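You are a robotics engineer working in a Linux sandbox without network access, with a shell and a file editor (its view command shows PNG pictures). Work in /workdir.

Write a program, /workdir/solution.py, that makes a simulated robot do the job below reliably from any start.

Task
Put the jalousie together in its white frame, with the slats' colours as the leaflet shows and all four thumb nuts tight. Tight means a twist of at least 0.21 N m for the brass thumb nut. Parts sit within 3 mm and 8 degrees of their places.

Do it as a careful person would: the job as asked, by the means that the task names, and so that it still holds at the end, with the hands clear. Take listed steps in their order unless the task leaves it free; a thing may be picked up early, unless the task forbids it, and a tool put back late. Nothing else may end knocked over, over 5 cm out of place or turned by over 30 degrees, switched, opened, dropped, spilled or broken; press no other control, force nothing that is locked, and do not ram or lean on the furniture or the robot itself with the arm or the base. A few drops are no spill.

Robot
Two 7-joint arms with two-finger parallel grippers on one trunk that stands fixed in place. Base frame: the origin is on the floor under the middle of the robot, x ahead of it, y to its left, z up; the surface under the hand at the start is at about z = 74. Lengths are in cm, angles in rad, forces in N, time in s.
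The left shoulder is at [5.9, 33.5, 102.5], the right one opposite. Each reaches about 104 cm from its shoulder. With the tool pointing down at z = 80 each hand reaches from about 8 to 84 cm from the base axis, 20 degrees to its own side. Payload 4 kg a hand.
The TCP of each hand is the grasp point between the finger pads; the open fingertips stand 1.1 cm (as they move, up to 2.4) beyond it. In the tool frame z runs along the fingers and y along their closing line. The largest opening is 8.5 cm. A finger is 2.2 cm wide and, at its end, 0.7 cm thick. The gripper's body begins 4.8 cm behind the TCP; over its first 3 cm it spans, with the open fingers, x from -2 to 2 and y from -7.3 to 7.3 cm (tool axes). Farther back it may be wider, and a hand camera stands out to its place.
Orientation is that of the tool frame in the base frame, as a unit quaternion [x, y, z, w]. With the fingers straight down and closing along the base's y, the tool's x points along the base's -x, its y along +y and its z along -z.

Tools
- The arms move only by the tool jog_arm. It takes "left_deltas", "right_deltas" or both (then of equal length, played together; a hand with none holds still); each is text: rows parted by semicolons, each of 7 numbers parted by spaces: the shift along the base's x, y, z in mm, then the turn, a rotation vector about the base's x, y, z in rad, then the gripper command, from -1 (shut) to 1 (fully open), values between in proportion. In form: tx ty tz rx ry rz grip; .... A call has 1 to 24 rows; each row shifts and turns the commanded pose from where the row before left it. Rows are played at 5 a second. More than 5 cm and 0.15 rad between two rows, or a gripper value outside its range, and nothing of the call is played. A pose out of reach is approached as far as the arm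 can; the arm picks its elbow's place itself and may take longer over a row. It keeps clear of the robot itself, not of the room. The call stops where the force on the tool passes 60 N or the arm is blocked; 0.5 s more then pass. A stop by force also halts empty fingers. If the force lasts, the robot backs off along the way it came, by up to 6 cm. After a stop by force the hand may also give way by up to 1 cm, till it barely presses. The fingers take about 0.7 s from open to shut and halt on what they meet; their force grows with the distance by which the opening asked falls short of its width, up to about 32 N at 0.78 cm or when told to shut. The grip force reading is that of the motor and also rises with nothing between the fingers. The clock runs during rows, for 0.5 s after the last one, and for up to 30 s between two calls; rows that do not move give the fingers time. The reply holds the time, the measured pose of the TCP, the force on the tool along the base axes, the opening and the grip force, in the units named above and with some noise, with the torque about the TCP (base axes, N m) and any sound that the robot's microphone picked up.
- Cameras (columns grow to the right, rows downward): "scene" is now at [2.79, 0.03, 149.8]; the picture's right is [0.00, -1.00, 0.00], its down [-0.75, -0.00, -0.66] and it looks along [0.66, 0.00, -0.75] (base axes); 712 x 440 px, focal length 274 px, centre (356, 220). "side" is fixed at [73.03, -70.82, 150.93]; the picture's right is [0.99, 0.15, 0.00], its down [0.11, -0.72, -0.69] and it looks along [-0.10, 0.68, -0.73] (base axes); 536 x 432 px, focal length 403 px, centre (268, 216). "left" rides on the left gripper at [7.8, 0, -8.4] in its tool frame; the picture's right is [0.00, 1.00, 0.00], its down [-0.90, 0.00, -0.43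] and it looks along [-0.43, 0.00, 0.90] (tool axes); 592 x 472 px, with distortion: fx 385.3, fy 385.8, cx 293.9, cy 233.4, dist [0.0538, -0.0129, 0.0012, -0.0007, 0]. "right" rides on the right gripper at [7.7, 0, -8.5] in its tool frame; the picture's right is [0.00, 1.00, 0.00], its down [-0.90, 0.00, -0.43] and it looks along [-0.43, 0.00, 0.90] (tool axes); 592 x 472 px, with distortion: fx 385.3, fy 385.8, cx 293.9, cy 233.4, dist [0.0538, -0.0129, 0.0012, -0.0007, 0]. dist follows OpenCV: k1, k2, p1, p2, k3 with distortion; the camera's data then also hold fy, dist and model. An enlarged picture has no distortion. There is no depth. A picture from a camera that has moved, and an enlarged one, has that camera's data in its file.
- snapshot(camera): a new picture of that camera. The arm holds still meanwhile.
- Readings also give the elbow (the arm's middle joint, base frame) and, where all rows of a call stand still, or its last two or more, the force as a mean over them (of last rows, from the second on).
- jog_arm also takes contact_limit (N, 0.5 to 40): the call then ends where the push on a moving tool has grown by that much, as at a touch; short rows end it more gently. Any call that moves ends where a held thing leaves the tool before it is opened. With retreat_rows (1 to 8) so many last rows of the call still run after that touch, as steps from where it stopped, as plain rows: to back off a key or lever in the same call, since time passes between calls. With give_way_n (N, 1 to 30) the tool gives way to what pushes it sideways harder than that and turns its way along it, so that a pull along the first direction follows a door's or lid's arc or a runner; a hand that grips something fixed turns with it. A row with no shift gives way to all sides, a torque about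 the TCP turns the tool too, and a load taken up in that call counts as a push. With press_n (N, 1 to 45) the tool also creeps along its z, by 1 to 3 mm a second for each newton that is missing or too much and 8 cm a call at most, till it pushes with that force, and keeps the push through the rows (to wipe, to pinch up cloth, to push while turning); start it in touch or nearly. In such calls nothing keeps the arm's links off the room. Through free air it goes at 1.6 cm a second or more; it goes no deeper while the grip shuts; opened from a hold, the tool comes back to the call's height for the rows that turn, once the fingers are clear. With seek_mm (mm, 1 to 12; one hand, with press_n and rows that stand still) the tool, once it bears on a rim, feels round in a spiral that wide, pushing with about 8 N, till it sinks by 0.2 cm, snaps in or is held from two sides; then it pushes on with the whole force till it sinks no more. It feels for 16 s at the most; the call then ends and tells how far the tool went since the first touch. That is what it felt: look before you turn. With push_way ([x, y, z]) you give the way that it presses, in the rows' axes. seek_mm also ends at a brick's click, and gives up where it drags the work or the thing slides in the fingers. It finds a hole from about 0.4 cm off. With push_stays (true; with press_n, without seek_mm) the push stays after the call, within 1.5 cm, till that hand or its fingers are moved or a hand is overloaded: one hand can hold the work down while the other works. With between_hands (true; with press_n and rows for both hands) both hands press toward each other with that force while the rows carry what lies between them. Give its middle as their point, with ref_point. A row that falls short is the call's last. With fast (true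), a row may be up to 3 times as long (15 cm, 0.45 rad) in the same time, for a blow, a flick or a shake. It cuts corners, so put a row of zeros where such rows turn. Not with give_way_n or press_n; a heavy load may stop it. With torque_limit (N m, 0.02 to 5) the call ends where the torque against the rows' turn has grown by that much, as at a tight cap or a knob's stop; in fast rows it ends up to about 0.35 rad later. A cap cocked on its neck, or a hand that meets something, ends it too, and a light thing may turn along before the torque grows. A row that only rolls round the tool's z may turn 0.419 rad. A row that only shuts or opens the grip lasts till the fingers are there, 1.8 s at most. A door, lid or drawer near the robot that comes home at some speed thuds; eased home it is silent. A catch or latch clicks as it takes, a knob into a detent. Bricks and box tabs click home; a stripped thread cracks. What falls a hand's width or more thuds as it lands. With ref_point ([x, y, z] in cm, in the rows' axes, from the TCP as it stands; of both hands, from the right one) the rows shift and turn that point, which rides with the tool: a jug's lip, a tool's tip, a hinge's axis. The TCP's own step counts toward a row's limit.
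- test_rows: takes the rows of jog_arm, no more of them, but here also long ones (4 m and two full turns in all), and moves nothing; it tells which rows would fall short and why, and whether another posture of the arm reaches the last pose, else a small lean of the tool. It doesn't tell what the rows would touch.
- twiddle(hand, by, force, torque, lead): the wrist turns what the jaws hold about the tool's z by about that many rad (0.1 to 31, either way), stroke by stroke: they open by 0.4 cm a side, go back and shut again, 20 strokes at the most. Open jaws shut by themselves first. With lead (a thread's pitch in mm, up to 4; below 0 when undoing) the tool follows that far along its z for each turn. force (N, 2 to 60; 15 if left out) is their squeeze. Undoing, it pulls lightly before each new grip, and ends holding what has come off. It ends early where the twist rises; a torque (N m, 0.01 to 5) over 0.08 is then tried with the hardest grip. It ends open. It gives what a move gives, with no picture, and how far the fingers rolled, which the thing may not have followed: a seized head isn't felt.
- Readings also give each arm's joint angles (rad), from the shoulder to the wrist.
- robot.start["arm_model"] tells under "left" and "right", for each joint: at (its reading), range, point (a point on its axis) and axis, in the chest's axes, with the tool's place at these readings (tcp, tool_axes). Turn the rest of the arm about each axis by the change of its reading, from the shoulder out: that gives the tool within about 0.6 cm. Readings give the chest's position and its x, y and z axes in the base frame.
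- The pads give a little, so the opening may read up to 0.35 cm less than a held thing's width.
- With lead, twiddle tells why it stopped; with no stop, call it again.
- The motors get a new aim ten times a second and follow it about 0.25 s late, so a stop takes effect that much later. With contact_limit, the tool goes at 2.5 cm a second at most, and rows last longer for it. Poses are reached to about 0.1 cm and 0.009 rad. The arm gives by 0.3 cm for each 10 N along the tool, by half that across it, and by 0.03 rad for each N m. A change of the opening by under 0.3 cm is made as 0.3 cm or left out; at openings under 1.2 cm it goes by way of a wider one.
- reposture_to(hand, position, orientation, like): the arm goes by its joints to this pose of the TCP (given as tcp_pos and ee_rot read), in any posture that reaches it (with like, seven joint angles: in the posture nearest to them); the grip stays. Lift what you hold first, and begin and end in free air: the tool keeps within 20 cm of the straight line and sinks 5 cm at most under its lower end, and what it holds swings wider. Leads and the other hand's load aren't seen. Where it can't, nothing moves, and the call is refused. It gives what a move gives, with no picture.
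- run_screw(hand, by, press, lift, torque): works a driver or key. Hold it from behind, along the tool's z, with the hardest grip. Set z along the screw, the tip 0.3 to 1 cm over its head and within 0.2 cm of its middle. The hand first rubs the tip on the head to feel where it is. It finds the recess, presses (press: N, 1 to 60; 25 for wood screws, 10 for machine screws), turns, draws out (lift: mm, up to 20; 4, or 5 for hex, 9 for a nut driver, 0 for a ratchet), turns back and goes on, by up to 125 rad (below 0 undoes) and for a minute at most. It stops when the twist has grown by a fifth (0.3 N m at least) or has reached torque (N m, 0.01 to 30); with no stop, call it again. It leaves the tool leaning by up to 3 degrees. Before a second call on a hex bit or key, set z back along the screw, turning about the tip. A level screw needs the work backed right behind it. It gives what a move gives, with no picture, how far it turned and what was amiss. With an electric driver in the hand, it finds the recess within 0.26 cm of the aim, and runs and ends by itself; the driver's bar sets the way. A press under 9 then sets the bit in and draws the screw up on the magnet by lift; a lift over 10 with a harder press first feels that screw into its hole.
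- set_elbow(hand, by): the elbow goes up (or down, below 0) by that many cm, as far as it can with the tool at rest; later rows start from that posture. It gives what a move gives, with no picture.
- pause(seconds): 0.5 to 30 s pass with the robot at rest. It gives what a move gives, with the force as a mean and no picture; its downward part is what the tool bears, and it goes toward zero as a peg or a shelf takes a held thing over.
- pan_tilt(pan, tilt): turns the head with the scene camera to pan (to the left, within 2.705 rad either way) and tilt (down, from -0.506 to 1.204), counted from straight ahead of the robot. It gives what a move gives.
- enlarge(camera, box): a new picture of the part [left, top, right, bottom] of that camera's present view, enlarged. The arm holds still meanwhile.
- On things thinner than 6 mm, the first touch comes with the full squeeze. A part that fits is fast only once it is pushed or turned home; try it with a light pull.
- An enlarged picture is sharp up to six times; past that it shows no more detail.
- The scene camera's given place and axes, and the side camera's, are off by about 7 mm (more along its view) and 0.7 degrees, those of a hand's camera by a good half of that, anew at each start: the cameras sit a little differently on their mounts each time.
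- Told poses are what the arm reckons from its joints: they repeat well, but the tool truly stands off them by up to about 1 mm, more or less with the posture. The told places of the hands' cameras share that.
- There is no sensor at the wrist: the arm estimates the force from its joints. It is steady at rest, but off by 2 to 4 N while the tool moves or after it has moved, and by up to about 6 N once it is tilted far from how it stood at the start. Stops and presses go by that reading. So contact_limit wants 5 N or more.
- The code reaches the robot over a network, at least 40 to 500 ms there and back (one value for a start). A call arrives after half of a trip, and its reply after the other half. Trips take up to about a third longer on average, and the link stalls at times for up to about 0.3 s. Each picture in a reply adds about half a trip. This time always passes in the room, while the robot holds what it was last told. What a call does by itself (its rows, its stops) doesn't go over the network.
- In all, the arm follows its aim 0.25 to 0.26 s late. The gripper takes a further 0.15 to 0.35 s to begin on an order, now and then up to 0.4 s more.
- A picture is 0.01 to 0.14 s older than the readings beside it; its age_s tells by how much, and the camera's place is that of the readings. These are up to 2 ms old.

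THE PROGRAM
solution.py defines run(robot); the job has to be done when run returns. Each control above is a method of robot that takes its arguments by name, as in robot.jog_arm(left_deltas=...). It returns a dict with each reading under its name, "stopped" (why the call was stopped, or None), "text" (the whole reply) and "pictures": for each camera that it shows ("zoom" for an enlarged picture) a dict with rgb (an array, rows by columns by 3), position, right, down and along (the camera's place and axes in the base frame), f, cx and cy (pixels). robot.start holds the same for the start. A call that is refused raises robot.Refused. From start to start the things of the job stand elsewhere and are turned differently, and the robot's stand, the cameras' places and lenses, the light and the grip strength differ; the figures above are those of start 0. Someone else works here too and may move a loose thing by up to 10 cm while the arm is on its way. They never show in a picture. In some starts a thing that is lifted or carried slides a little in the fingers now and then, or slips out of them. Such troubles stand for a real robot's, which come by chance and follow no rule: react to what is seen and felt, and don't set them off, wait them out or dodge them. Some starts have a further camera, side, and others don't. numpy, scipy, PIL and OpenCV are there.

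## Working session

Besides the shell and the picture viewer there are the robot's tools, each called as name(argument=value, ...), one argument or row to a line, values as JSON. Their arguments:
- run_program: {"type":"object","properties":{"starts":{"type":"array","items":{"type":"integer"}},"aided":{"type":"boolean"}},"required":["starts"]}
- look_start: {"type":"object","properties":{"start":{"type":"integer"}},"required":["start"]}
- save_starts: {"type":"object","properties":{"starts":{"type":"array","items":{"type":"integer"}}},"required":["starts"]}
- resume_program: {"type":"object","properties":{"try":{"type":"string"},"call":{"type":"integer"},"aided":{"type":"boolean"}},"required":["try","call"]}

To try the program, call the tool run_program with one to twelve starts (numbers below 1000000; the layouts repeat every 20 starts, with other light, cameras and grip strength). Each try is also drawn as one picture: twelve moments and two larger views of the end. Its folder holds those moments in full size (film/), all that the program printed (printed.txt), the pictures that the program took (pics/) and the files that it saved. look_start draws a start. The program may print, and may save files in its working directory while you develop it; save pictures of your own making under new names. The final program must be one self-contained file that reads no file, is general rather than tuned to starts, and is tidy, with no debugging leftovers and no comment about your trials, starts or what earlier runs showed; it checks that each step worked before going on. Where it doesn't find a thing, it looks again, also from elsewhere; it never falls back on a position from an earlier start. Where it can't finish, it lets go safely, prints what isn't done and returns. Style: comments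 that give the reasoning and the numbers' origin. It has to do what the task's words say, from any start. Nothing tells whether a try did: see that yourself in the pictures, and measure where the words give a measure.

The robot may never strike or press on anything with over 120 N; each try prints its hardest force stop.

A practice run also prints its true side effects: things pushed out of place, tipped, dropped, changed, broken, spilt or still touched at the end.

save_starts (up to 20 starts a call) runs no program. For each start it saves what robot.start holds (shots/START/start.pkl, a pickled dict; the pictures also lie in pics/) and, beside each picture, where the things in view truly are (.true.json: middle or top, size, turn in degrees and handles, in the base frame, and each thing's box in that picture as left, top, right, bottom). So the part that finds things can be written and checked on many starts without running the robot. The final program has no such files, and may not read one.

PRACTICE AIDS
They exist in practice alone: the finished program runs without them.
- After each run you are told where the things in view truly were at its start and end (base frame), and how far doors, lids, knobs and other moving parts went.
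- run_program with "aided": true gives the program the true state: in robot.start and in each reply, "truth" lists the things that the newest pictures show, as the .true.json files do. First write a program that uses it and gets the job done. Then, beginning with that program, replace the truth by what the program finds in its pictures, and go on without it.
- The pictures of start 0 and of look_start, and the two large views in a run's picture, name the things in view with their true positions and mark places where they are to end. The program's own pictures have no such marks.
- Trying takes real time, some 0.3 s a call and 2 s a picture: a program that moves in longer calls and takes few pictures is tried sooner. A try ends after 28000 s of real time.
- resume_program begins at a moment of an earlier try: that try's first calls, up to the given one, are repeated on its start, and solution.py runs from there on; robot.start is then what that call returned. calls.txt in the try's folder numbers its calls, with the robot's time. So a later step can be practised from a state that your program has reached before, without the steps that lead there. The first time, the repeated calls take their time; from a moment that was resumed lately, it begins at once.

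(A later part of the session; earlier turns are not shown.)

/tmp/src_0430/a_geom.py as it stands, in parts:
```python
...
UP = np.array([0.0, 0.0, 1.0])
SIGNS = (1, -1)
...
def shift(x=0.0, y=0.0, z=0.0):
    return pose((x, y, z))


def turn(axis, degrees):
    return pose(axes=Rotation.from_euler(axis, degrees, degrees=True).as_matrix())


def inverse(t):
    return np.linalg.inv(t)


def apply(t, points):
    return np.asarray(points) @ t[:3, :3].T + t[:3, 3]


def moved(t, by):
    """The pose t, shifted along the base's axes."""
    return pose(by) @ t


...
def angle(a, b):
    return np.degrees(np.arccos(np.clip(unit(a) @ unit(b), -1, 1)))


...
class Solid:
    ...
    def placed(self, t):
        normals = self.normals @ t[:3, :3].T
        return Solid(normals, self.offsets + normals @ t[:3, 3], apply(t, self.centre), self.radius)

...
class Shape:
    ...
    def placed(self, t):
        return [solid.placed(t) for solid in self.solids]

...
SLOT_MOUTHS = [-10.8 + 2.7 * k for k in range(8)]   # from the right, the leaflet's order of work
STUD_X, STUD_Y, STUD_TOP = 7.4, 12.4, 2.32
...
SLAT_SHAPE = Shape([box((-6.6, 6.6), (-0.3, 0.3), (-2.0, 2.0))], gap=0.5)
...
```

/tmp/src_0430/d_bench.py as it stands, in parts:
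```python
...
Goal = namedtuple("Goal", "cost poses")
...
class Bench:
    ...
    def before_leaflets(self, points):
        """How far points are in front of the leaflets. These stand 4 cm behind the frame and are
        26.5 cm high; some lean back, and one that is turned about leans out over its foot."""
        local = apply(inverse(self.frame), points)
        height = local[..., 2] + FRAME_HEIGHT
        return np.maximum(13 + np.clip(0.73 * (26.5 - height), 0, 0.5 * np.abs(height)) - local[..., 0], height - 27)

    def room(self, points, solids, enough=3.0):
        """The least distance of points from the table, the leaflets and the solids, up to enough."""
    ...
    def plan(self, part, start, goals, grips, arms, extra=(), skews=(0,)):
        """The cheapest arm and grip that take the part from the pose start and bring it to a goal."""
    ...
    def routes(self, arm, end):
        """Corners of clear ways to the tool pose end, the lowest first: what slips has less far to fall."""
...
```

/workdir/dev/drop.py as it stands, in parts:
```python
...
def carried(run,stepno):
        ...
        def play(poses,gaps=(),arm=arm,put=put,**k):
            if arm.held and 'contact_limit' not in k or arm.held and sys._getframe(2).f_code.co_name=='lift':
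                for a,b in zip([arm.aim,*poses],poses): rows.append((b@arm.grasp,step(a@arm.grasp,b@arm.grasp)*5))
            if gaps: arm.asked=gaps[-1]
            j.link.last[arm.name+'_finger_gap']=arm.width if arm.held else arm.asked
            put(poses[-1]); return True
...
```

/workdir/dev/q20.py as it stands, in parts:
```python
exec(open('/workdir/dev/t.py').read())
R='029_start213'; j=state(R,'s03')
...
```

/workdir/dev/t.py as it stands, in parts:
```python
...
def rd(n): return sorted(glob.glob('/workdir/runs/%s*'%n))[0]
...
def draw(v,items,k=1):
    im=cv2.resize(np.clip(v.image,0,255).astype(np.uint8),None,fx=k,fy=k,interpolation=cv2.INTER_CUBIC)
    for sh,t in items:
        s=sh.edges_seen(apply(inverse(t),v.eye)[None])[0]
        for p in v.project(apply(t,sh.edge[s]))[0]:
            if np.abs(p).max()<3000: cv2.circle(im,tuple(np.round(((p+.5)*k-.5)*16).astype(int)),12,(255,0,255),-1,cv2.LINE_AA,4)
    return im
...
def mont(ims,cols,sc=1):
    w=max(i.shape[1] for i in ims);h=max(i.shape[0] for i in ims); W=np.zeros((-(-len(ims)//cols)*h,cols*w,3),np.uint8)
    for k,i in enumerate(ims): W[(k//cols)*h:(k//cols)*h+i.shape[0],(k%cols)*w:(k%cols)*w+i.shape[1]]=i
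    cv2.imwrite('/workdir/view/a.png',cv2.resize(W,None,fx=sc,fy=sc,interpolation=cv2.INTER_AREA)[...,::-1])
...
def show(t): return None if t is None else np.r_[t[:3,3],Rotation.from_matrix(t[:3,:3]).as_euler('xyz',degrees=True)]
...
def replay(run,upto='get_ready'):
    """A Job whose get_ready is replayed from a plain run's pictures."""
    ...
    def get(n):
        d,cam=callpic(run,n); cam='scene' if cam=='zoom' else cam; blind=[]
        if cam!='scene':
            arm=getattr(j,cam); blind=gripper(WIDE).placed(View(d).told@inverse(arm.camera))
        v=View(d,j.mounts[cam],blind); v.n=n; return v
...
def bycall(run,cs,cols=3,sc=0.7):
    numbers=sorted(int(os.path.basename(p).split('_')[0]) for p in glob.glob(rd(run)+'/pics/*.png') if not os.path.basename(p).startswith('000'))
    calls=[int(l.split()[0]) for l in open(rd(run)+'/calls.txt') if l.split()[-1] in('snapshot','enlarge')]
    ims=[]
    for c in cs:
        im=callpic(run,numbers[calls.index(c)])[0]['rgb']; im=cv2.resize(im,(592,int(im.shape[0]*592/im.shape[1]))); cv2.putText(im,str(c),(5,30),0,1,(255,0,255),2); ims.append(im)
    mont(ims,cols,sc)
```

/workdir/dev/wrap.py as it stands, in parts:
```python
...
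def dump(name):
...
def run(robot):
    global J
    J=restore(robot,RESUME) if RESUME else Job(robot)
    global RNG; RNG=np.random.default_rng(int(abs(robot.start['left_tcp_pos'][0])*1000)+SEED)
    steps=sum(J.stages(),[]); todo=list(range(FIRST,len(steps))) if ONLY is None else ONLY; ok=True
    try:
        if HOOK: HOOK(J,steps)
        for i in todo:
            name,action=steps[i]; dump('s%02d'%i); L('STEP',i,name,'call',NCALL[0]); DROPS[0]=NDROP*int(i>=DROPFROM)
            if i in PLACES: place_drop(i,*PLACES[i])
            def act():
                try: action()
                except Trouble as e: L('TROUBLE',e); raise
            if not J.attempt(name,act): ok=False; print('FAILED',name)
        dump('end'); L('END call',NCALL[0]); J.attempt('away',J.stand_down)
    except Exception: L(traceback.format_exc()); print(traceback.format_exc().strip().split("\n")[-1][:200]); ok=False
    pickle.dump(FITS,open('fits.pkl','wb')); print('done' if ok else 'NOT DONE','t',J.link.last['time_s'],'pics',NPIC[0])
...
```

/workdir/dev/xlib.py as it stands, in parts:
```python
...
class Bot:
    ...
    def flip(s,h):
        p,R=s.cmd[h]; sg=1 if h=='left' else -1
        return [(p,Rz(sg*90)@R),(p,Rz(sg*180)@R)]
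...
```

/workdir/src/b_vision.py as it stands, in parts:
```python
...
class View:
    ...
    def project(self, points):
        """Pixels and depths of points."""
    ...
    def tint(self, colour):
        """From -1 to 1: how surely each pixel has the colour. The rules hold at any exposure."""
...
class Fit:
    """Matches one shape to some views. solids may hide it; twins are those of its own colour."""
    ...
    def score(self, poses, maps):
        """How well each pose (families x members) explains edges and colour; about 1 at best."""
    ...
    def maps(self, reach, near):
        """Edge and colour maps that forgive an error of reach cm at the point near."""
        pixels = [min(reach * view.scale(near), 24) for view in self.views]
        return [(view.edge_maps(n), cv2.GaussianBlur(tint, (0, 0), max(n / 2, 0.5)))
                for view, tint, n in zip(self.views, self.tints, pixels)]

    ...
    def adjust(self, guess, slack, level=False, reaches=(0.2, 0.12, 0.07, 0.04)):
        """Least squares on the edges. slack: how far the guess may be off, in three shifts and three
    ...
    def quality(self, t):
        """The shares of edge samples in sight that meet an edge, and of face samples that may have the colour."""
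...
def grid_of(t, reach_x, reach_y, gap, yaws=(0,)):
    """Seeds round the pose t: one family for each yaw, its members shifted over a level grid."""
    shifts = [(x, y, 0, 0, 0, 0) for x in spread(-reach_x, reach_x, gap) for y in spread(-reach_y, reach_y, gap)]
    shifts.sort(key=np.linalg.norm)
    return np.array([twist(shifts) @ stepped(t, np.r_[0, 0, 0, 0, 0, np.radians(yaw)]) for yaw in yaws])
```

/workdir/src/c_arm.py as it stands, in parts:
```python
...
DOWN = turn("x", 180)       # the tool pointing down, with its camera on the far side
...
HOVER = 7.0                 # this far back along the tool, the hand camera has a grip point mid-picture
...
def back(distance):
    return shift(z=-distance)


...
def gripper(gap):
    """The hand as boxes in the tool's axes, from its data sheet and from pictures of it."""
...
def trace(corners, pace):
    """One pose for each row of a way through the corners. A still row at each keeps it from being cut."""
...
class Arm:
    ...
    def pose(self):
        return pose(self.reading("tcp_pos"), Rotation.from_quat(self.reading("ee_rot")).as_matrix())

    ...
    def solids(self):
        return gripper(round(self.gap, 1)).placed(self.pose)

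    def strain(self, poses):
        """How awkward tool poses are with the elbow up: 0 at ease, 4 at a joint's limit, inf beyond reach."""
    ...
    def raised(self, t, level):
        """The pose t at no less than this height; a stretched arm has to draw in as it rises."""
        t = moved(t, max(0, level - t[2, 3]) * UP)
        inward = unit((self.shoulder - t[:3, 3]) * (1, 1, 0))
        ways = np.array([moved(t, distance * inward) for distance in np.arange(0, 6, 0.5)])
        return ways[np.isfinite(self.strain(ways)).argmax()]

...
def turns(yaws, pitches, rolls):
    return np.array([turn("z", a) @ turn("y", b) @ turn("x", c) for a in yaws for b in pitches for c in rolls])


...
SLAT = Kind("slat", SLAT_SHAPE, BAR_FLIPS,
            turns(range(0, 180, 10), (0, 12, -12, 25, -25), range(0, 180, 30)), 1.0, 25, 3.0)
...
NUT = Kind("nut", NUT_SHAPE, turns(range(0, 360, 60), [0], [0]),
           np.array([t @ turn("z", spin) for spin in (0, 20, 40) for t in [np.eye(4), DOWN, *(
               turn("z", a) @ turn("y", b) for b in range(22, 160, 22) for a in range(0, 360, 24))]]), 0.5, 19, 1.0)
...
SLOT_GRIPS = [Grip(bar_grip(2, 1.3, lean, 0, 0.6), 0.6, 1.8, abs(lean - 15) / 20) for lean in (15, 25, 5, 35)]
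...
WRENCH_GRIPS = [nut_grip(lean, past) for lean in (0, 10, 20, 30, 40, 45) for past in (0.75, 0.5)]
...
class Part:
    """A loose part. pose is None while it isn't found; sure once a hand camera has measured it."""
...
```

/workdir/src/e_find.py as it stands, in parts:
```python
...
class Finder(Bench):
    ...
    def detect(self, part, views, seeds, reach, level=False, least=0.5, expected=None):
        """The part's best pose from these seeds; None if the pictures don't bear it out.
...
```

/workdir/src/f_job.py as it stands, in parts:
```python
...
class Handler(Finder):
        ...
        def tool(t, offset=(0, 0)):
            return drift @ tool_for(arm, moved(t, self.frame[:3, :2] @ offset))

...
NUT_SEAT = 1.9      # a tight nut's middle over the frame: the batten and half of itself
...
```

run_program(
  starts=[302,307,312,319],
)

```text
start 302: the program ran to its end; ended at 2883 s after 1493 calls; force stops 0; side effects: none; picture: runs/031_start302/film.png
truly, at the start (base frame, cm): jalousie slat middle [70.5, 37.6, 76.8], turned -90.0 degrees; jalousie slat middle [70.5, 26.8, 76.8], turned -90.0 degrees; jalousie slat middle [70.5, 34.9, 76.8], turned -90.0 degrees; jalousie slat middle [70.5, 24.1, 76.8], turned -90.0 degrees; jalousie slat middle [70.5, 32.2, 76.8], turned -90.0 degrees; jalousie slat middle [70.5, 21.4, 76.8], turned -90.0 degrees; jalousie slat middle [70.5, 29.5, 76.8], turned -90.0 degrees; jalousie slat middle [70.5, 18.7, 76.8], turned -90.0 degrees; cover batten middle [67.2, -22.0, 76.3], turned 0.0 degrees; cover batten middle [67.2, -27.8, 76.3], turned 0.0 degrees; brass thumb nut middle [79.4, -37.3, 74.9], turned 38.0 degrees; brass thumb nut middle [52.3, -11.5, 74.9], turned -174.0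 degrees; brass thumb nut middle [64.8, -35.9, 75.7], turned -118.0 degrees; brass thumb nut middle [66.9, -41.4, 74.9], turned 179.0 degrees; jalousie frame middle [69.0, -0.5, 77.3], turned -90.0 degrees
truly, at the end (base frame, cm): jalousie slat middle [69.0, 8.8, 76.3], turned 90.0 degrees; jalousie slat middle [69.0, 6.1, 76.3], turned 90.0 degrees; jalousie slat middle [69.0, 3.4, 76.3], turned 90.0 degrees; jalousie slat middle [68.9, 0.7, 76.3], turned 90.0 degrees; jalousie slat middle [68.9, -2.0, 76.3], turned 90.0 degrees; jalousie slat middle [69.0, -4.7, 76.3], turned 90.0 degrees; jalousie slat middle [68.9, -7.4, 76.3], turned 90.0 degrees; jalousie slat middle [69.0, -10.1, 76.3], turned 90.0 degrees; cover batten middle [76.5, -0.6, 78.8], turned 90.0 degrees; cover batten middle [61.7, -0.6, 78.8], turned 89.0 degrees; brass thumb nut middle [79.4, -37.3, 74.9], turned 38.0 degrees; brass thumb nut middle [76.5, 11.8, 80.2], turned 168.0 degrees; brass thumb nut middle [76.3, -13.0, 80.2], turned -162.0 degrees; brass thumb nut middle [61.7, 11.9, 80.2], turned 165.0 degrees; trigger stick middle [58.0, -62.3, 80.7], turned -90.0 degrees; lever rest middle [58.0, -57.2, 78.3], turned -90.0 degrees
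the far right nut: no clear way for the right arm
the near right nut: no clear way for the right arm
the near right nut: no clear way for the right arm
the near right nut: no clear way for the right arm
the near right nut: no clear way for the right arm
the near right nut: no clear way for the right arm
the near right nut: no clear way for the right arm
the near right nut: no clear way for the right arm
the near right nut: no clear way for the right arm
the near right nut: the nut isn't where it was
the near right nut: no clear way for the right arm
the near right nut: no clear way for the right arm
the near right nut: no clear way for the right arm
the near right nut: no clear way for the right arm
the near right nut: no clear way for the right arm
the near right nut: no clear way for the right arm
Not done: the near right nut

start 307: the program ran to its end; ended at 2053 s after 1022 calls; force stops 0; side effects: none; picture: runs/031_start307/film.png
truly, at the start (base frame, cm): jalousie slat middle [70.5, 37.6, 76.8], turned -90.0 degrees; jalousie slat middle [70.5, 26.8, 76.8], turned -90.0 degrees; jalousie slat middle [70.5, 34.9, 76.8], turned -90.0 degrees; jalousie slat middle [70.5, 24.1, 76.8], turned -90.0 degrees; jalousie slat middle [70.5, 32.2, 76.8], turned -90.0 degrees; jalousie slat middle [70.5, 21.4, 76.8], turned -90.0 degrees; jalousie slat middle [70.5, 29.5, 76.8], turned -90.0 degrees; jalousie slat middle [70.5, 18.7, 76.8], turned -90.0 degrees; cover batten middle [67.2, -22.0, 76.3], turned 0.0 degrees; cover batten middle [67.2, -27.8, 76.3], turned 0.0 degrees; brass thumb nut middle [54.4, -14.4, 74.9], turned -90.0 degrees; brass thumb nut middle [73.0, -39.6, 74.9], turned -107.0 degrees; brass thumb nut middle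 [56.4, -37.5, 74.9], turned -115.0 degrees; brass thumb nut middle [71.5, -33.2, 75.7], turned 58.0 degrees; jalousie frame middle [69.0, -0.5, 77.3], turned -90.0 degrees; peg cap middle [58.0, -47.7, 75.8], turned -90.0 degrees
truly, at the end (base frame, cm): jalousie slat middle [68.8, 8.8, 76.3], turned 90.0 degrees; jalousie slat middle [68.9, 6.1, 76.3], turned 90.0 degrees; jalousie slat middle [68.8, 3.4, 76.3], turned 90.0 degrees; jalousie slat middle [68.8, 0.7, 76.3], turned 90.0 degrees; jalousie slat middle [68.9, -2.0, 76.3], turned 90.0 degrees; jalousie slat middle [68.8, -4.7, 76.3], turned 90.0 degrees; jalousie slat middle [68.9, -7.4, 76.3], turned 90.0 degrees; jalousie slat middle [68.9, -10.1, 76.3], turned 90.0 degrees; cover batten middle [76.2, -0.6, 78.8], turned 90.0 degrees; cover batten middle [61.6, -0.7, 78.8], turned 90.0 degrees; brass thumb nut middle [76.3, 11.8, 80.2], turned -75.0 degrees; brass thumb nut middle [61.5, -13.0, 80.2], turned -122.0 degrees; brass thumb nut middle [61.5, 11.8, 80.2], turned -76.0 degrees; brass thumb nut middle [76.3, -13.0, 80.2], turned 14.0 degrees; trigger stick middle [58.0, -62.3, 80.7], turned -90.0 degrees; lever rest middle [58.0, -57.2, 78.3], turned -90.0 degrees
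slat 1: the slat isn't where it was
slat 2: there is no free spot to change the grip on the slat
slat 3: the slat isn't where it was
slat 6: the slat isn't where it was
slat 7: the slat isn't where it was
slat 8: there is no free spot to change the grip on the slat
slat 8: the slat isn't where it was
The jalousie is together.

start 312: the program ran to its end; ended at 1857 s after 883 calls; force stops 0; side effects: none; picture: runs/031_start312/film.png
truly, at the start (base frame, cm): jalousie slat middle [75.5, 27.7, 76.8], turned -90.0 degrees; jalousie slat middle [75.5, 16.8, 76.8], turned -90.0 degrees; jalousie slat middle [75.5, 24.9, 76.8], turned -90.0 degrees; jalousie slat middle [75.5, 14.1, 76.8], turned -90.0 degrees; jalousie slat middle [75.5, 22.2, 76.8], turned -90.0 degrees; jalousie slat middle [75.5, 11.4, 76.8], turned -90.0 degrees; jalousie slat middle [75.5, 19.6, 76.8], turned -90.0 degrees; jalousie slat middle [75.5, 8.8, 76.8], turned -90.0 degrees; cover batten middle [72.2, -32.0, 76.3], turned 0.0 degrees; cover batten middle [72.2, -37.8, 76.3], turned 0.0 degrees; brass thumb nut middle [57.7, -42.3, 74.9], turned -96.0 degrees; brass thumb nut middle [77.5, -52.3, 74.9], turned -161.0 degrees; brass thumb nut middle [58.7, -47.8, 74.9], turned -12.0 degrees; brass thumb nut middle [68.7, -51.0, 74.9], turned -99.0 degrees; trigger stick middle [63.0, -72.3, 80.7], turned -90.0 degrees; lever rest middle [63.0, -67.2, 78.3], turned -90.0 degrees
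truly, at the end (base frame, cm): jalousie slat middle [74.0, -1.0, 76.3], turned 90.0 degrees; jalousie slat middle [73.9, -3.7, 76.3], turned 90.0 degrees; jalousie slat middle [73.9, -6.4, 76.3], turned 90.0 degrees; jalousie slat middle [73.9, -9.1, 76.3], turned 90.0 degrees; jalousie slat middle [73.9, -11.8, 76.3], turned 90.0 degrees; jalousie slat middle [73.8, -14.5, 76.3], turned -90.0 degrees; jalousie slat middle [74.0, -17.2, 76.3], turned 90.0 degrees; jalousie slat middle [74.0, -19.9, 76.3], turned -90.0 degrees; cover batten middle [81.4, -10.4, 78.8], turned 90.0 degrees; cover batten middle [66.6, -10.3, 78.8], turned 90.0 degrees; brass thumb nut middle [81.4, 1.9, 80.2], turned -168.0 degrees; brass thumb nut middle [66.5, -22.8, 80.2], turned -76.0 degrees; brass thumb nut middle [66.6, 2.0, 80.2], turned -30.0 degrees; brass thumb nut middle [81.3, -22.9, 80.2], turned -105.0 degrees; trigger stick middle [63.0, -72.3, 80.7], turned -90.0 degrees; lever rest middle [63.0, -67.2, 78.3], turned -90.0 degrees
The jalousie is together.

start 319: the program ran to its end; ended at 2044 s after 1119 calls; force stops 0; side effects: none; picture: runs/031_start319/film.png
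truly, at the start (base frame, cm): jalousie slat middle [55.5, 32.6, 76.8], turned -90.0 degrees; jalousie slat middle [55.5, 21.8, 76.8], turned -90.0 degrees; jalousie slat middle [55.5, 29.9, 76.8], turned -90.0 degrees; jalousie slat middle [55.5, 19.1, 76.8], turned -90.0 degrees; jalousie slat middle [55.5, 27.2, 76.8], turned -90.0 degrees; jalousie slat middle [55.5, 16.4, 76.8], turned -90.0 degrees; jalousie slat middle [55.5, 24.5, 76.8], turned -90.0 degrees; jalousie slat middle [55.5, 13.7, 76.8], turned -90.0 degrees; cover batten middle [52.2, -27.0, 76.3], turned 0.0 degrees; cover batten middle [52.2, -32.8, 76.3], turned 0.0 degrees; brass thumb nut middle [41.4, -13.3, 74.9], turned 68.0 degrees; brass thumb nut middle [38.0, -40.1, 74.9], turned -175.0 degrees; brass thumb nut middle [47.9, -42.8, 75.7], turned 135.0 degrees; brass thumb nut middle [55.8, -37.6, 75.7], turned -37.0 degrees; jalousie leaflet middle [76.9, 15.7, 87.3], turned -90.0 degrees; jalousie frame middle [54.0, -5.5, 77.3], turned -90.0 degrees
truly, at the end (base frame, cm): jalousie slat middle [53.9, 3.8, 76.3], turned 90.0 degrees; jalousie slat middle [53.8, 1.1, 76.3], turned -90.0 degrees; jalousie slat middle [53.8, -1.6, 76.3], turned 90.0 degrees; jalousie slat middle [53.8, -4.3, 76.3], turned -90.0 degrees; jalousie slat middle [53.9, -7.0, 76.3], turned 90.0 degrees; jalousie slat middle [53.9, -9.7, 76.3], turned -90.0 degrees; jalousie slat middle [53.9, -12.4, 76.3], turned -90.0 degrees; jalousie slat middle [53.9, -15.1, 76.3], turned -90.0 degrees; cover batten middle [61.3, -5.6, 78.8], turned 90.0 degrees; cover batten middle [46.6, -5.6, 78.8], turned 90.0 degrees; brass thumb nut middle [61.3, 6.8, 80.2], turned 92.0 degrees; brass thumb nut middle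 [46.5, 6.8, 80.2], turned -108.0 degrees; brass thumb nut middle [61.3, -18.0, 80.2], turned 92.0 degrees; brass thumb nut middle [46.5, -18.0, 80.2], turned 117.0 degrees; trigger stick middle [43.0, -67.3, 80.7], turned -90.0 degrees; lever rest middle [43.0, -62.2, 78.3], turned -90.0 degrees
the far left nut: the jaws missed the nut
the far right nut: the nut doesn't go in
The jalousie is together.
```

```bash
cd /workdir && export OMP_NUM_THREADS=1 OPENBLAS_NUM_THREADS=1 && tail -75 runs/031_start302/calls.txt | awk '{printf "%s ", $0; if (NR%4==0) print ""}' | cut -c1-200; head -3 runs/031_start302/calls.txt; ls runs/031_start302 runs/031_start302/film
```

```text
1419 2760.4 s enlarge 1420 2761.1 s enlarge 1421 2761.6 s test_rows 1422 2765.6 s jog_arm 
1423 2765.8 s snapshot 1424 2766.1 s test_rows 1425 2768.7 s jog_arm 1426 2768.9 s snapshot 
1427 2774.3 s test_rows 1428 2778.5 s jog_arm 1429 2779.5 s reposture_to 1430 2779.7 s enlarge 
1431 2780.2 s enlarge 1432 2780.6 s test_rows 1433 2783.8 s jog_arm 1434 2784.0 s snapshot 
1435 2784.6 s test_rows 1436 2787.9 s jog_arm 1437 2788.0 s snapshot 1438 2788.4 s test_rows 
1439 2791.2 s jog_arm 1440 2791.4 s snapshot 1441 2797.1 s jog_arm 1442 2800.3 s reposture_to 
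1443 2800.7 s test_rows 1444 2803.6 s jog_arm 1445 2805.5 s reposture_to 1446 2805.7 s enlarge 
1447 2806.1 s snapshot 1448 2806.4 s enlarge 1449 2806.8 s enlarge 1450 2812.9 s enlarge 
1451 2813.3 s test_rows 1452 2817.0 s jog_arm 1453 2817.1 s snapshot 1454 2817.4 s test_rows 
1455 2819.3 s jog_arm 1456 2819.4 s snapshot 1457 2824.9 s test_rows 1458 2828.3 s jog_arm 
1459 2829.2 s reposture_to 1460 2829.4 s enlarge 1461 2829.9 s test_rows 1462 2833.3 s jog_arm 
1463 2833.5 s snapshot 1464 2833.8 s test_rows 1465 2835.7 s jog_arm 1466 2835.8 s snapshot 
1467 2840.9 s test_rows 1468 2844.4 s jog_arm 1469 2845.2 s reposture_to 1470 2845.5 s enlarge 
1471 2845.9 s enlarge 1472 2846.3 s test_rows 1473 2849.6 s jog_arm 1474 2849.8 s snapshot 
1475 2850.3 s test_rows 1476 2854.1 s jog_arm 1477 2854.3 s snapshot 1478 2854.6 s test_rows 
1479 2856.1 s jog_arm 1480 2856.2 s snapshot 1481 2861.5 s test_rows 1482 2864.2 s jog_arm 
1483 2864.3 s snapshot 1484 2864.7 s test_rows 1485 2867.6 s jog_arm 1486 2867.7 s snapshot 
1487 2873.8 s jog_arm 1488 2876.9 s reposture_to 1489 2877.4 s test_rows 1490 2880.2 s jog_arm 
1491 2882.1 s reposture_to 1492 2882.3 s enlarge 1493 2882.7 s snapshot 
1 3.0 s jog_arm
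2 10.4 s reposture_to
3 14.4 s jog_arm
runs/031_start302:
calls.txt
film
film.png
pics
printed.txt
solution.py

runs/031_start302/film:
00_0s.png
01_75s.png
02_165s.png
03_418s.png
04_720s.png
05_1005s.png
06_1388s.png
07_1909s.png
08_2273s.png
09_2525s.png
10_2753s.png
11_2883s.png
```

View /workdir/runs/031_start302/film.png

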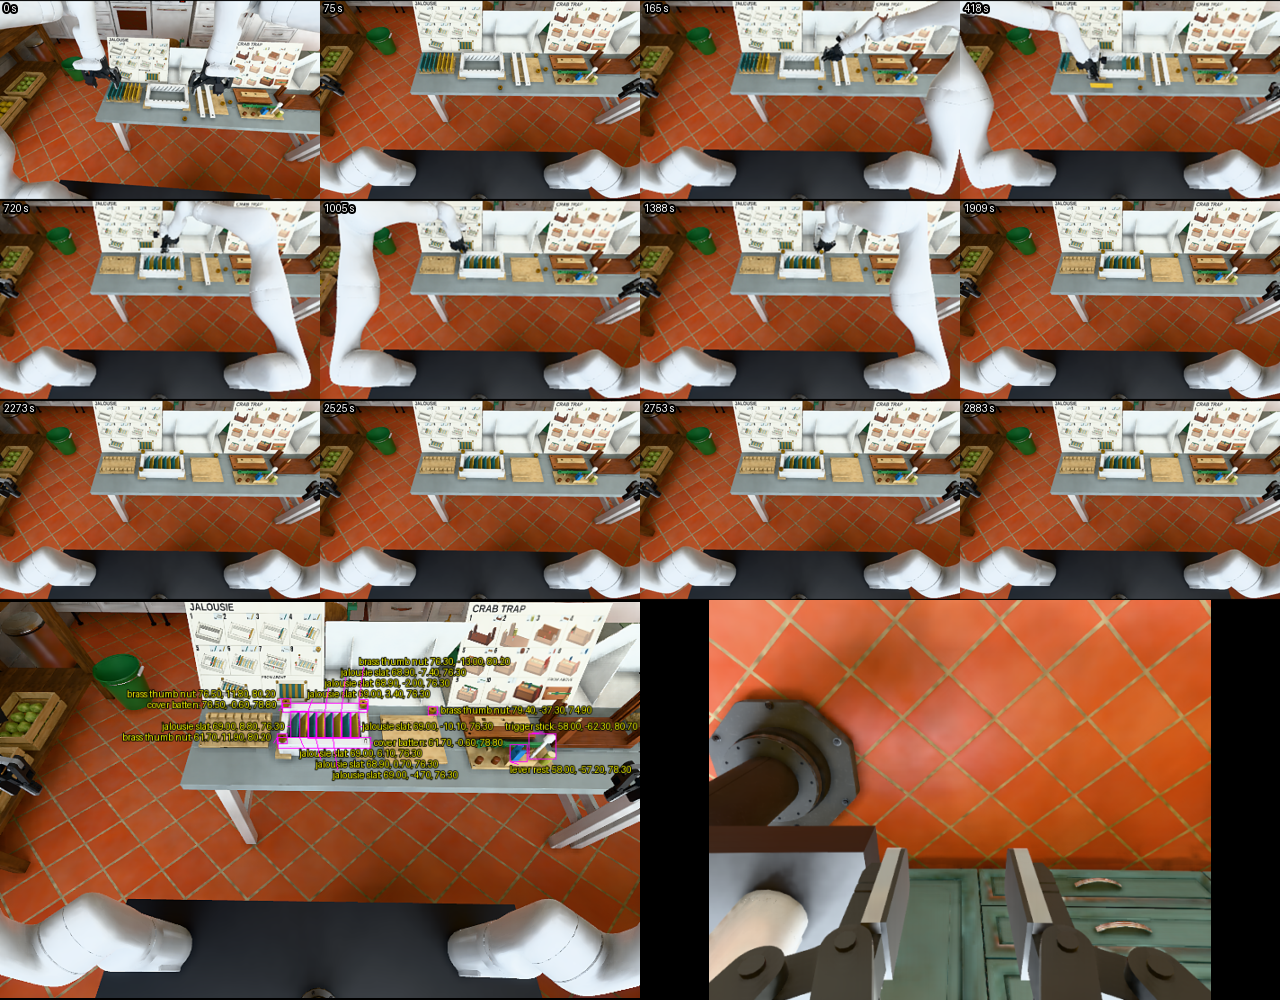

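```bash
cd /workdir && export OMP_NUM_THREADS=1 OPENBLAS_NUM_THREADS=1 && cat > dev/q23.py <<'E'
exec(open('/workdir/dev/t.py').read())
R='031_start302'; j=replay(R); print(show(j.frame))
for k,s in enumerate(j.slats): s.pose=j.frame@shift(y=SLOT_MOUTHS[k])@turn('x',35)@shift(z=-2.39); s.fitted=True
for b,x in zip(j.battens,SIGNS): b.pose=j.frame@shift(x*STUD_X,0,.5)@turn('z',90); b.fitted=True
for n,(x,y) in zip(j.nuts,((1,1),(1,-1),(-1,1))): n.pose=j.frame@shift(x*STUD_X,y*STUD_Y,NUT_SEAT); n.fitted=n.sure=True
pickle.dump((j.frame,j.mounts,j.table,j.bare),open('/tmp/j302.pkl','wb'))
nut=j.nuts[3]; vs=[j.get(c) for c in (1484-1,1486)]
for v in vs: print(v.n,show(v.pose))
near=np.array([79.4,-37.3,74.9])+.5*np.array(list(itertools.product((0,-1,1),repeat=3)))
for cs in ((1474,1477),(1477,1480),(1483,1486),(1463,1466)):
    vs=[j.get(c) for c in cs]
    nut.pose=j.detect(nut,vs,np.array([pose(x) for x in near])@NUT.turns[:,None],.5); print(cs,show(nut.pose))
bycall(R,[1470,1471,1474,1477,1480,1483,1486,1437,1440],3,.55)
E
python dev/q23.py
```

```text
[68.9  -0.56 78.28 -0.    0.    0.13]
1546 [  77.95  -36.73   93.54 -175.4    -0.28 -109.8 ]
1549 [  78.04  -37.51   93.53 -175.65   -0.07  -69.85]
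(1474, 1477) [ 79.13 -37.38  74.9    0.     0.     8.12]
(1477, 1480) None
(1483, 1486) [  79.3   -37.32   74.9    -0.     -0.   -171.91]
(1463, 1466) None
```

View /workdir/view/a.png

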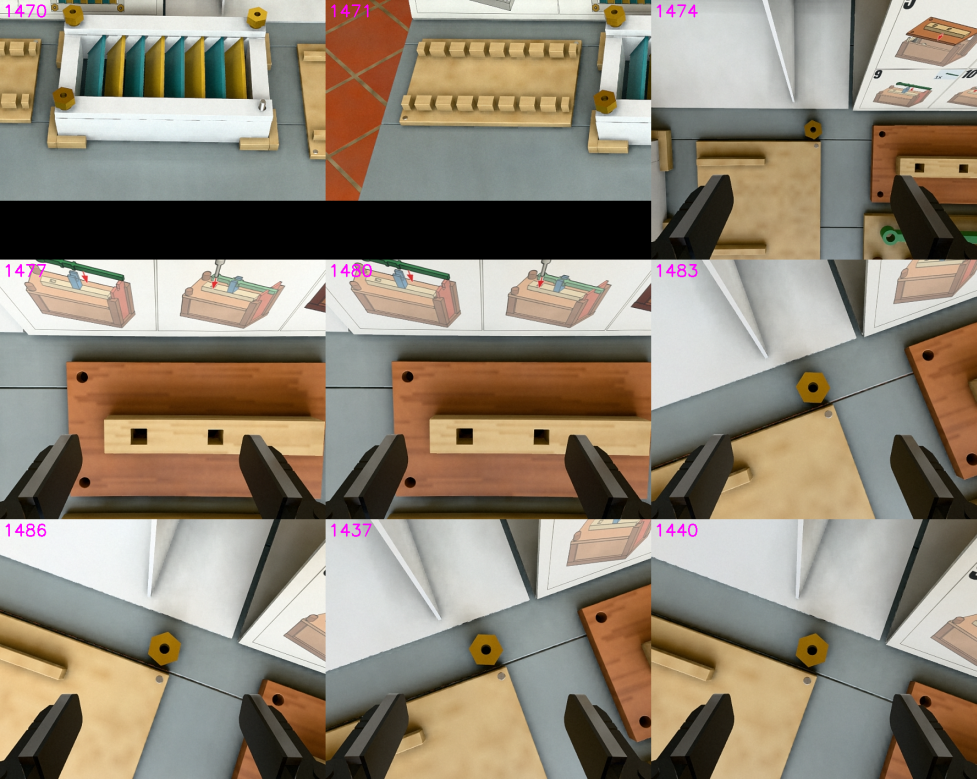

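```bash
cd /workdir && export OMP_NUM_THREADS=1 OPENBLAS_NUM_THREADS=1 && cat > dev/q23.py <<'E'
exec(open('/workdir/dev/t.py').read())
R='031_start302'; j=replay(R); print(show(j.frame))
for k,s in enumerate(j.slats): s.pose=j.frame@shift(y=SLOT_MOUTHS[k])@turn('x',35)@shift(z=-2.39); s.fitted=True
for b,x in zip(j.battens,SIGNS): b.pose=j.frame@shift(x*STUD_X,0,.5)@turn('z',90); b.fitted=True
for n,(x,y) in zip(j.nuts,((1,1),(1,-1),(-1,1))): n.pose=j.frame@shift(x*STUD_X,y*STUD_Y,NUT_SEAT); n.fitted=n.sure=True
nut=j.nuts[3]; nut.pose=shift(79.3,-37.32,74.9)@turn('z',-171.9); nut.sure=True
stud=j.frame@shift(-STUD_X,-STUD_Y,STUD_TOP)
t=stud@shift(z=.3)
goals=[Goal((120 - size) / 40, [t @ turn("z", yaw - share * size) for share in (0, 0.5, 1)]) for size in (120, 60) for yaw in range(0,360,15)]
p=j.plan(nut,nut.pose,goals,WRENCH_GRIPS,j.arms); print(p and (p.arm.name,p.cost,show(p.grip.tool@DOWN)))
end=nut.pose@p.flip@p.grip.tool@p.skew@back(HOVER); print(show(end),j.right.strain(end))
arm=j.right; arm.asked=p.grip.opening
v=j.get(1486); arm.aim=v.told@inverse(arm.camera); print('from',show(arm.aim))
def setpose(arm,t,gap):
    j.link.last[arm.name+'_tcp_pos']=t[:3,3]; j.link.last[arm.name+'_ee_rot']=Rotation.from_matrix(t[:3,:3]).as_quat(); j.link.last[arm.name+'_finger_gap']=gap; arm.aim=t
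setpose(j.left,j.left.home,8.5)
for gap in (8.5,p.grip.opening):
  for st in (arm.aim,arm.raised(moved(end, -max(0, 18 - j.before_leaflets(end[:3, 3])) * j.frame[:3, 0]), j.table + 20)):
    setpose(arm,st,gap); cloud=gripper(round(gap,1)).skin
    print(gap,show(st),len(list(j.routes(arm,end))),[j.room(apply(t,cloud),j.solids(),2.5) for t in(st,end)],[j.before_leaflets(apply(t,cloud)).min() for t in(st,end)])
E
python dev/q23.py; sed -n 1486,1490p runs/031_start302/calls.txt
```

```text
[68.9  -0.56 78.28 -0.    0.    0.13]
('right', np.float64(3.0875070165564145), array([ -0.55,  -0.32,   2.09,  -0.  , -20.  ,  30.  ]))
[ 76.49 -36.19  83.57 180.   -20.   -21.9 ] 0.01681417501395421
from [  75.38  -38.44   82.92 -179.85  -29.93   19.79]
8.5 [  75.38  -38.44   82.92 -179.85  -29.93   19.79] 0 [2.5, np.float64(1.8727884662194008)] [np.float64(5.316671963352029), np.float64(1.8727884662194008)]
8.5 [ 68.76 -36.21  94.   180.   -20.   -21.9 ] 0 [2.5, np.float64(1.8727884662194008)] [np.float64(5.959261736272779), np.float64(1.8727884662194008)]
3.711473670974872 [ 68.76 -36.21  94.   180.   -20.   -21.9 ] 0 [2.5, np.float64(1.8727884662194008)] [np.float64(5.959261736272779), np.float64(1.8727884662194008)]
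3.711473670974872 [ 68.76 -36.21  94.   180.   -20.   -21.9 ] 0 [2.5, np.float64(1.8727884662194008)] [np.float64(5.959261736272779), np.float64(1.8727884662194008)]
1486 2867.7 s snapshot
1487 2873.8 s jog_arm
1488 2876.9 s reposture_to
1489 2877.4 s test_rows
1490 2880.2 s jog_arm
```

```bash
cd /workdir && export OMP_NUM_THREADS=1 OPENBLAS_NUM_THREADS=1 && cat >> dev/q23.py <<'E'
ahead=j.frame[:3,0]
for rise in (0,1.5,3.5,7,14):
    level=j.table+13+rise; b=arm.raised(end,level); b=moved(b,min(0,j.before_leaflets(apply(b,cloud)).min()-2.12)*ahead)
    print(rise,b[:3,3],[round(j.before_leaflets(apply(t,cloud)).min(),2) for t in trace([b,end],1.)])
E
python dev/q23.py | tail -5
```

```text
0 [ 74.26 -36.2   87.  ] [np.float64(1.65), np.float64(1.7), np.float64(1.76), np.float64(1.82), np.float64(1.87), np.float64(1.87)]
1.5 [ 74.07 -36.2   88.5 ] [np.float64(1.85), np.float64(1.46), np.float64(1.28), np.float64(1.48), np.float64(1.68), np.float64(1.87), np.float64(1.87)]
3.5 [ 73.24 -36.2   90.5 ] [np.float64(1.93), np.float64(1.93), np.float64(1.7), np.float64(1.47), np.float64(1.19), np.float64(1.42), np.float64(1.65), np.float64(1.87), np.float64(1.87)]
7 [ 75.75 -36.19  94.  ] [np.float64(0.89), np.float64(0.24), np.float64(-0.48), np.float64(-0.62), np.float64(-0.45), np.float64(-0.17), np.float64(0.16), np.float64(0.05), np.float64(0.62), np.float64(1.25), np.float64(1.87), np.float64(1.87)]
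14 [ 76.49 -36.19 101.  ] [np.float64(2.61), np.float64(2.61), np.float64(2.61), np.float64(2.91), np.float64(2.91), np.float64(2.19), np.float64(1.45), np.float64(0.93), np.float64(0.22), np.float64(-0.55), np.float64(-1.2), np.float64(-0.49), np.float64(-0.24), np.float64(-0.0), np.float64(-0.15), np.float64(0.46), np.float64(1.17), np.float64(1.87), np.float64(1.87)]
```

```bash
cd /workdir && export OMP_NUM_THREADS=1 OPENBLAS_NUM_THREADS=1 && python - <<'E'
exec(open('/workdir/dev/t.py').read())
R='031_start307'
numbers=sorted((int(os.path.basename(p).split('_')[0]),os.path.basename(p).split('_')[1][0]) for p in glob.glob(rd(R)+'/pics/*.png') if not os.path.basename(p).startswith('000'))
calls=[int(l.split()[0]) for l in open(rd(R)+'/calls.txt') if l.split()[-1] in('snapshot','enlarge')]
print(' '.join('%d%s'%(c,n[1]) for c,n in list(zip(calls,numbers))[:75]))
E
```

```text
7s 8z 11r 14r 17r 20r 23r 29l 32l 35l 39z 40s 41z 42z 45r 48r 52z 55l 58l 61l 81r 86z 87s 88z 91r 94r 97r 107r 108z 118r 119z 123z 124s 127l 146r 156r 157z 167r 168z 174l 193r 198z 199s 200z 203l 206l 212r 222r 223z 233r 234z 240l 259r 269r 270z 280r 281z 287l 306r 316r 317z 327r 328z 334l 353r 358z 359s 360z 363l 366l 372r 382r 383z 393r 394z
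```

```bash
cd /workdir && export OMP_NUM_THREADS=1 OPENBLAS_NUM_THREADS=1 && python - <<'E'
exec(open('/workdir/dev/t.py').read())
R='031_start307'
bycall(R,[81,193,353,146,259,88,119,124,199],3,.62)
E
```

```text
(no output)
```

View /workdir/view/a.png

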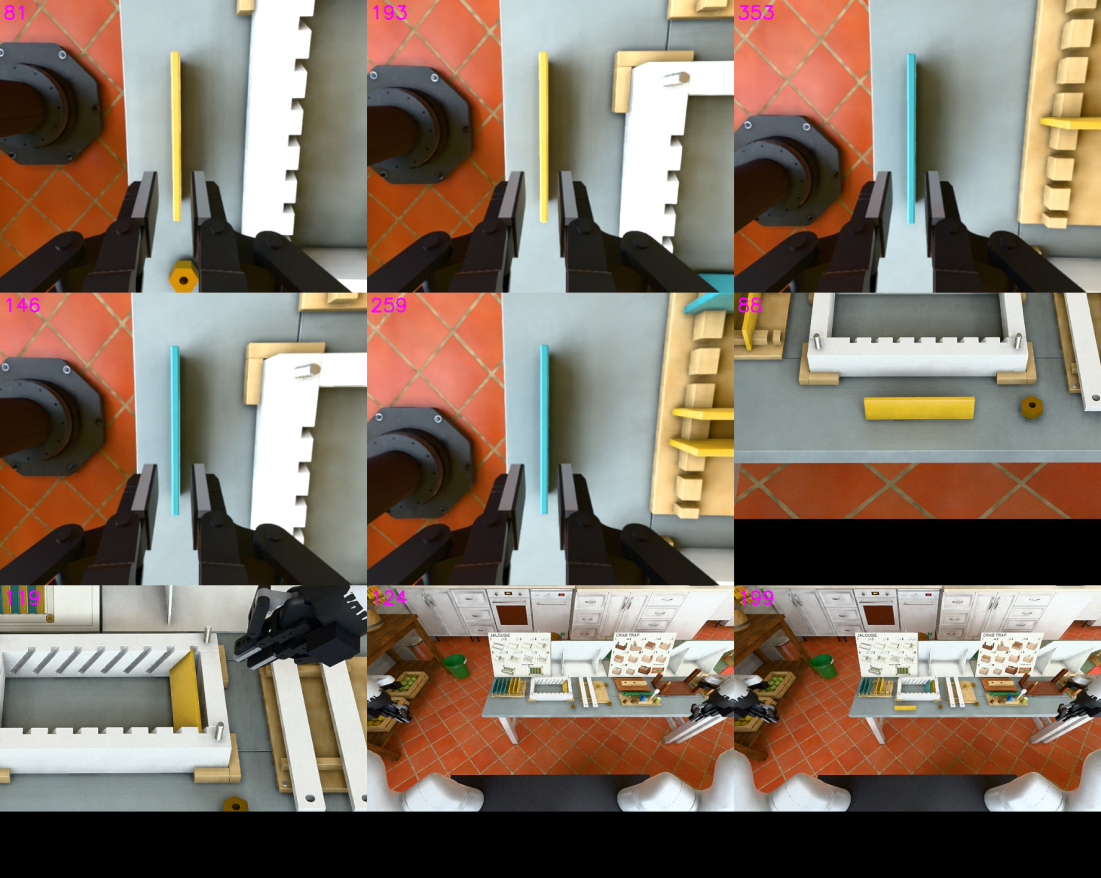

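```bash
cd /workdir && export OMP_NUM_THREADS=1 OPENBLAS_NUM_THREADS=1 && cat > dev/q24.py <<'E'
exec(open('/workdir/dev/t.py').read())
R='031_start307'; j=replay(R); print(show(j.frame)); ims=[]
for c,col in ((81,'yellow'),(193,'yellow'),(353,'teal'),(146,'teal'),(259,'teal')):
    v=j.get(c); tool=v.told@inverse(j.right.camera); v.blind=gripper(1.8).placed(tool)
    part=Part(SLAT,col)
    cands=[tool@back(-HOVER)@inverse(g.tool) for g in SLOT_GRIPS]; exp=min(cands,key=lambda t:angle(t[:3,2],UP))
    Q=[]; oq=Fit.quality; Fit.quality=lambda s,t:(Q.append((t,oq(s,t))),Q[-1][1])[1]
    r=j.detect(part,[v],grid_of(exp, 0.9, 0.9, 0.3, (0, -6, 6)),.3,level=True,expected=exp); Fit.quality=oq
    fit=j.fit(part,[v]); l=fit.adjust(exp,(0.3, 0.3,0.02, 0.3, 0.3, 4),True)
    print(c,show(exp),r is not None,show(Q[-1][0]),np.round(Q[-1][1],2),'likely',show(l),np.round(fit.quality(l),2),fit.score(np.array([l,Q[-1][0]])[:,None],fit.maps(.04,l[:3,3])).ravel())
    p=v.project(apply(l,(0,0,2)))[0].round().astype(int); print('   top',v.image[p[1],p[0]],v.tint(col)[p[1],p[0]])
    ims.append(draw(v,[(SLAT_SHAPE,Q[-1][0])],2)[140:760,460:680]); ims.append(draw(v,[(SLAT_SHAPE,l)],2)[140:760,460:680])
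mont(ims[:6],6,1)
E
python dev/q24.py
```

```text
[68.86 -0.51 78.19 -0.   -0.    0.14]
81 [53.66 -0.6  75.99  0.3  -0.   89.92] True [53.66 -0.61 75.99 -0.54 -0.01 90.42] [0.92 1.  ] likely [53.66 -0.61 75.99 -0.54 -0.01 90.42] [0.92 1.  ] [0.57 0.57]
   top [254.15 232.61 106.67] 0.42148972
193 [52.61  7.43 75.87  0.26 -0.15 90.31] True [52.64  7.29 75.85 -0.55 -0.28 90.35] [0.99 1.  ] likely [52.64  7.29 75.85 -0.55 -0.28 90.35] [0.99 1.  ] [0.58 0.58]
   top [254.88 241.86 106.88] 0.9780067
353 [52.48 25.44 75.84  0.34 -0.12 90.43] True [52.57 25.18 75.83 -0.38 -0.24 90.17] [0.96 1.  ] likely [52.57 25.18 75.83 -0.38 -0.24 90.17] [0.96 1.  ] [0.62 0.62]
   top [ 81.95 208.22 223.25] 1.0
146 [52.73  7.34 75.91  0.14 -0.09 90.4 ] True [52.67  7.09 75.9  -0.58 -0.07 90.48] [0.92 0.99] likely [52.77  7.21 75.9   0.13 -0.08 90.46] [0.39 0.97] [0.53 0.61]
   top [ 80.71 198.29 211.46] 1.0
259 [52.5  25.3  75.93  0.02 -0.08 90.44] True [52.56 25.25 75.93 -0.1  -0.05 90.14] [0.93 1.  ] likely [52.56 25.25 75.93 -0.1  -0.05 90.14] [0.93 1.  ] [0.62 0.62]
   top [ 83.06 208.33 224.43] 1.0
```

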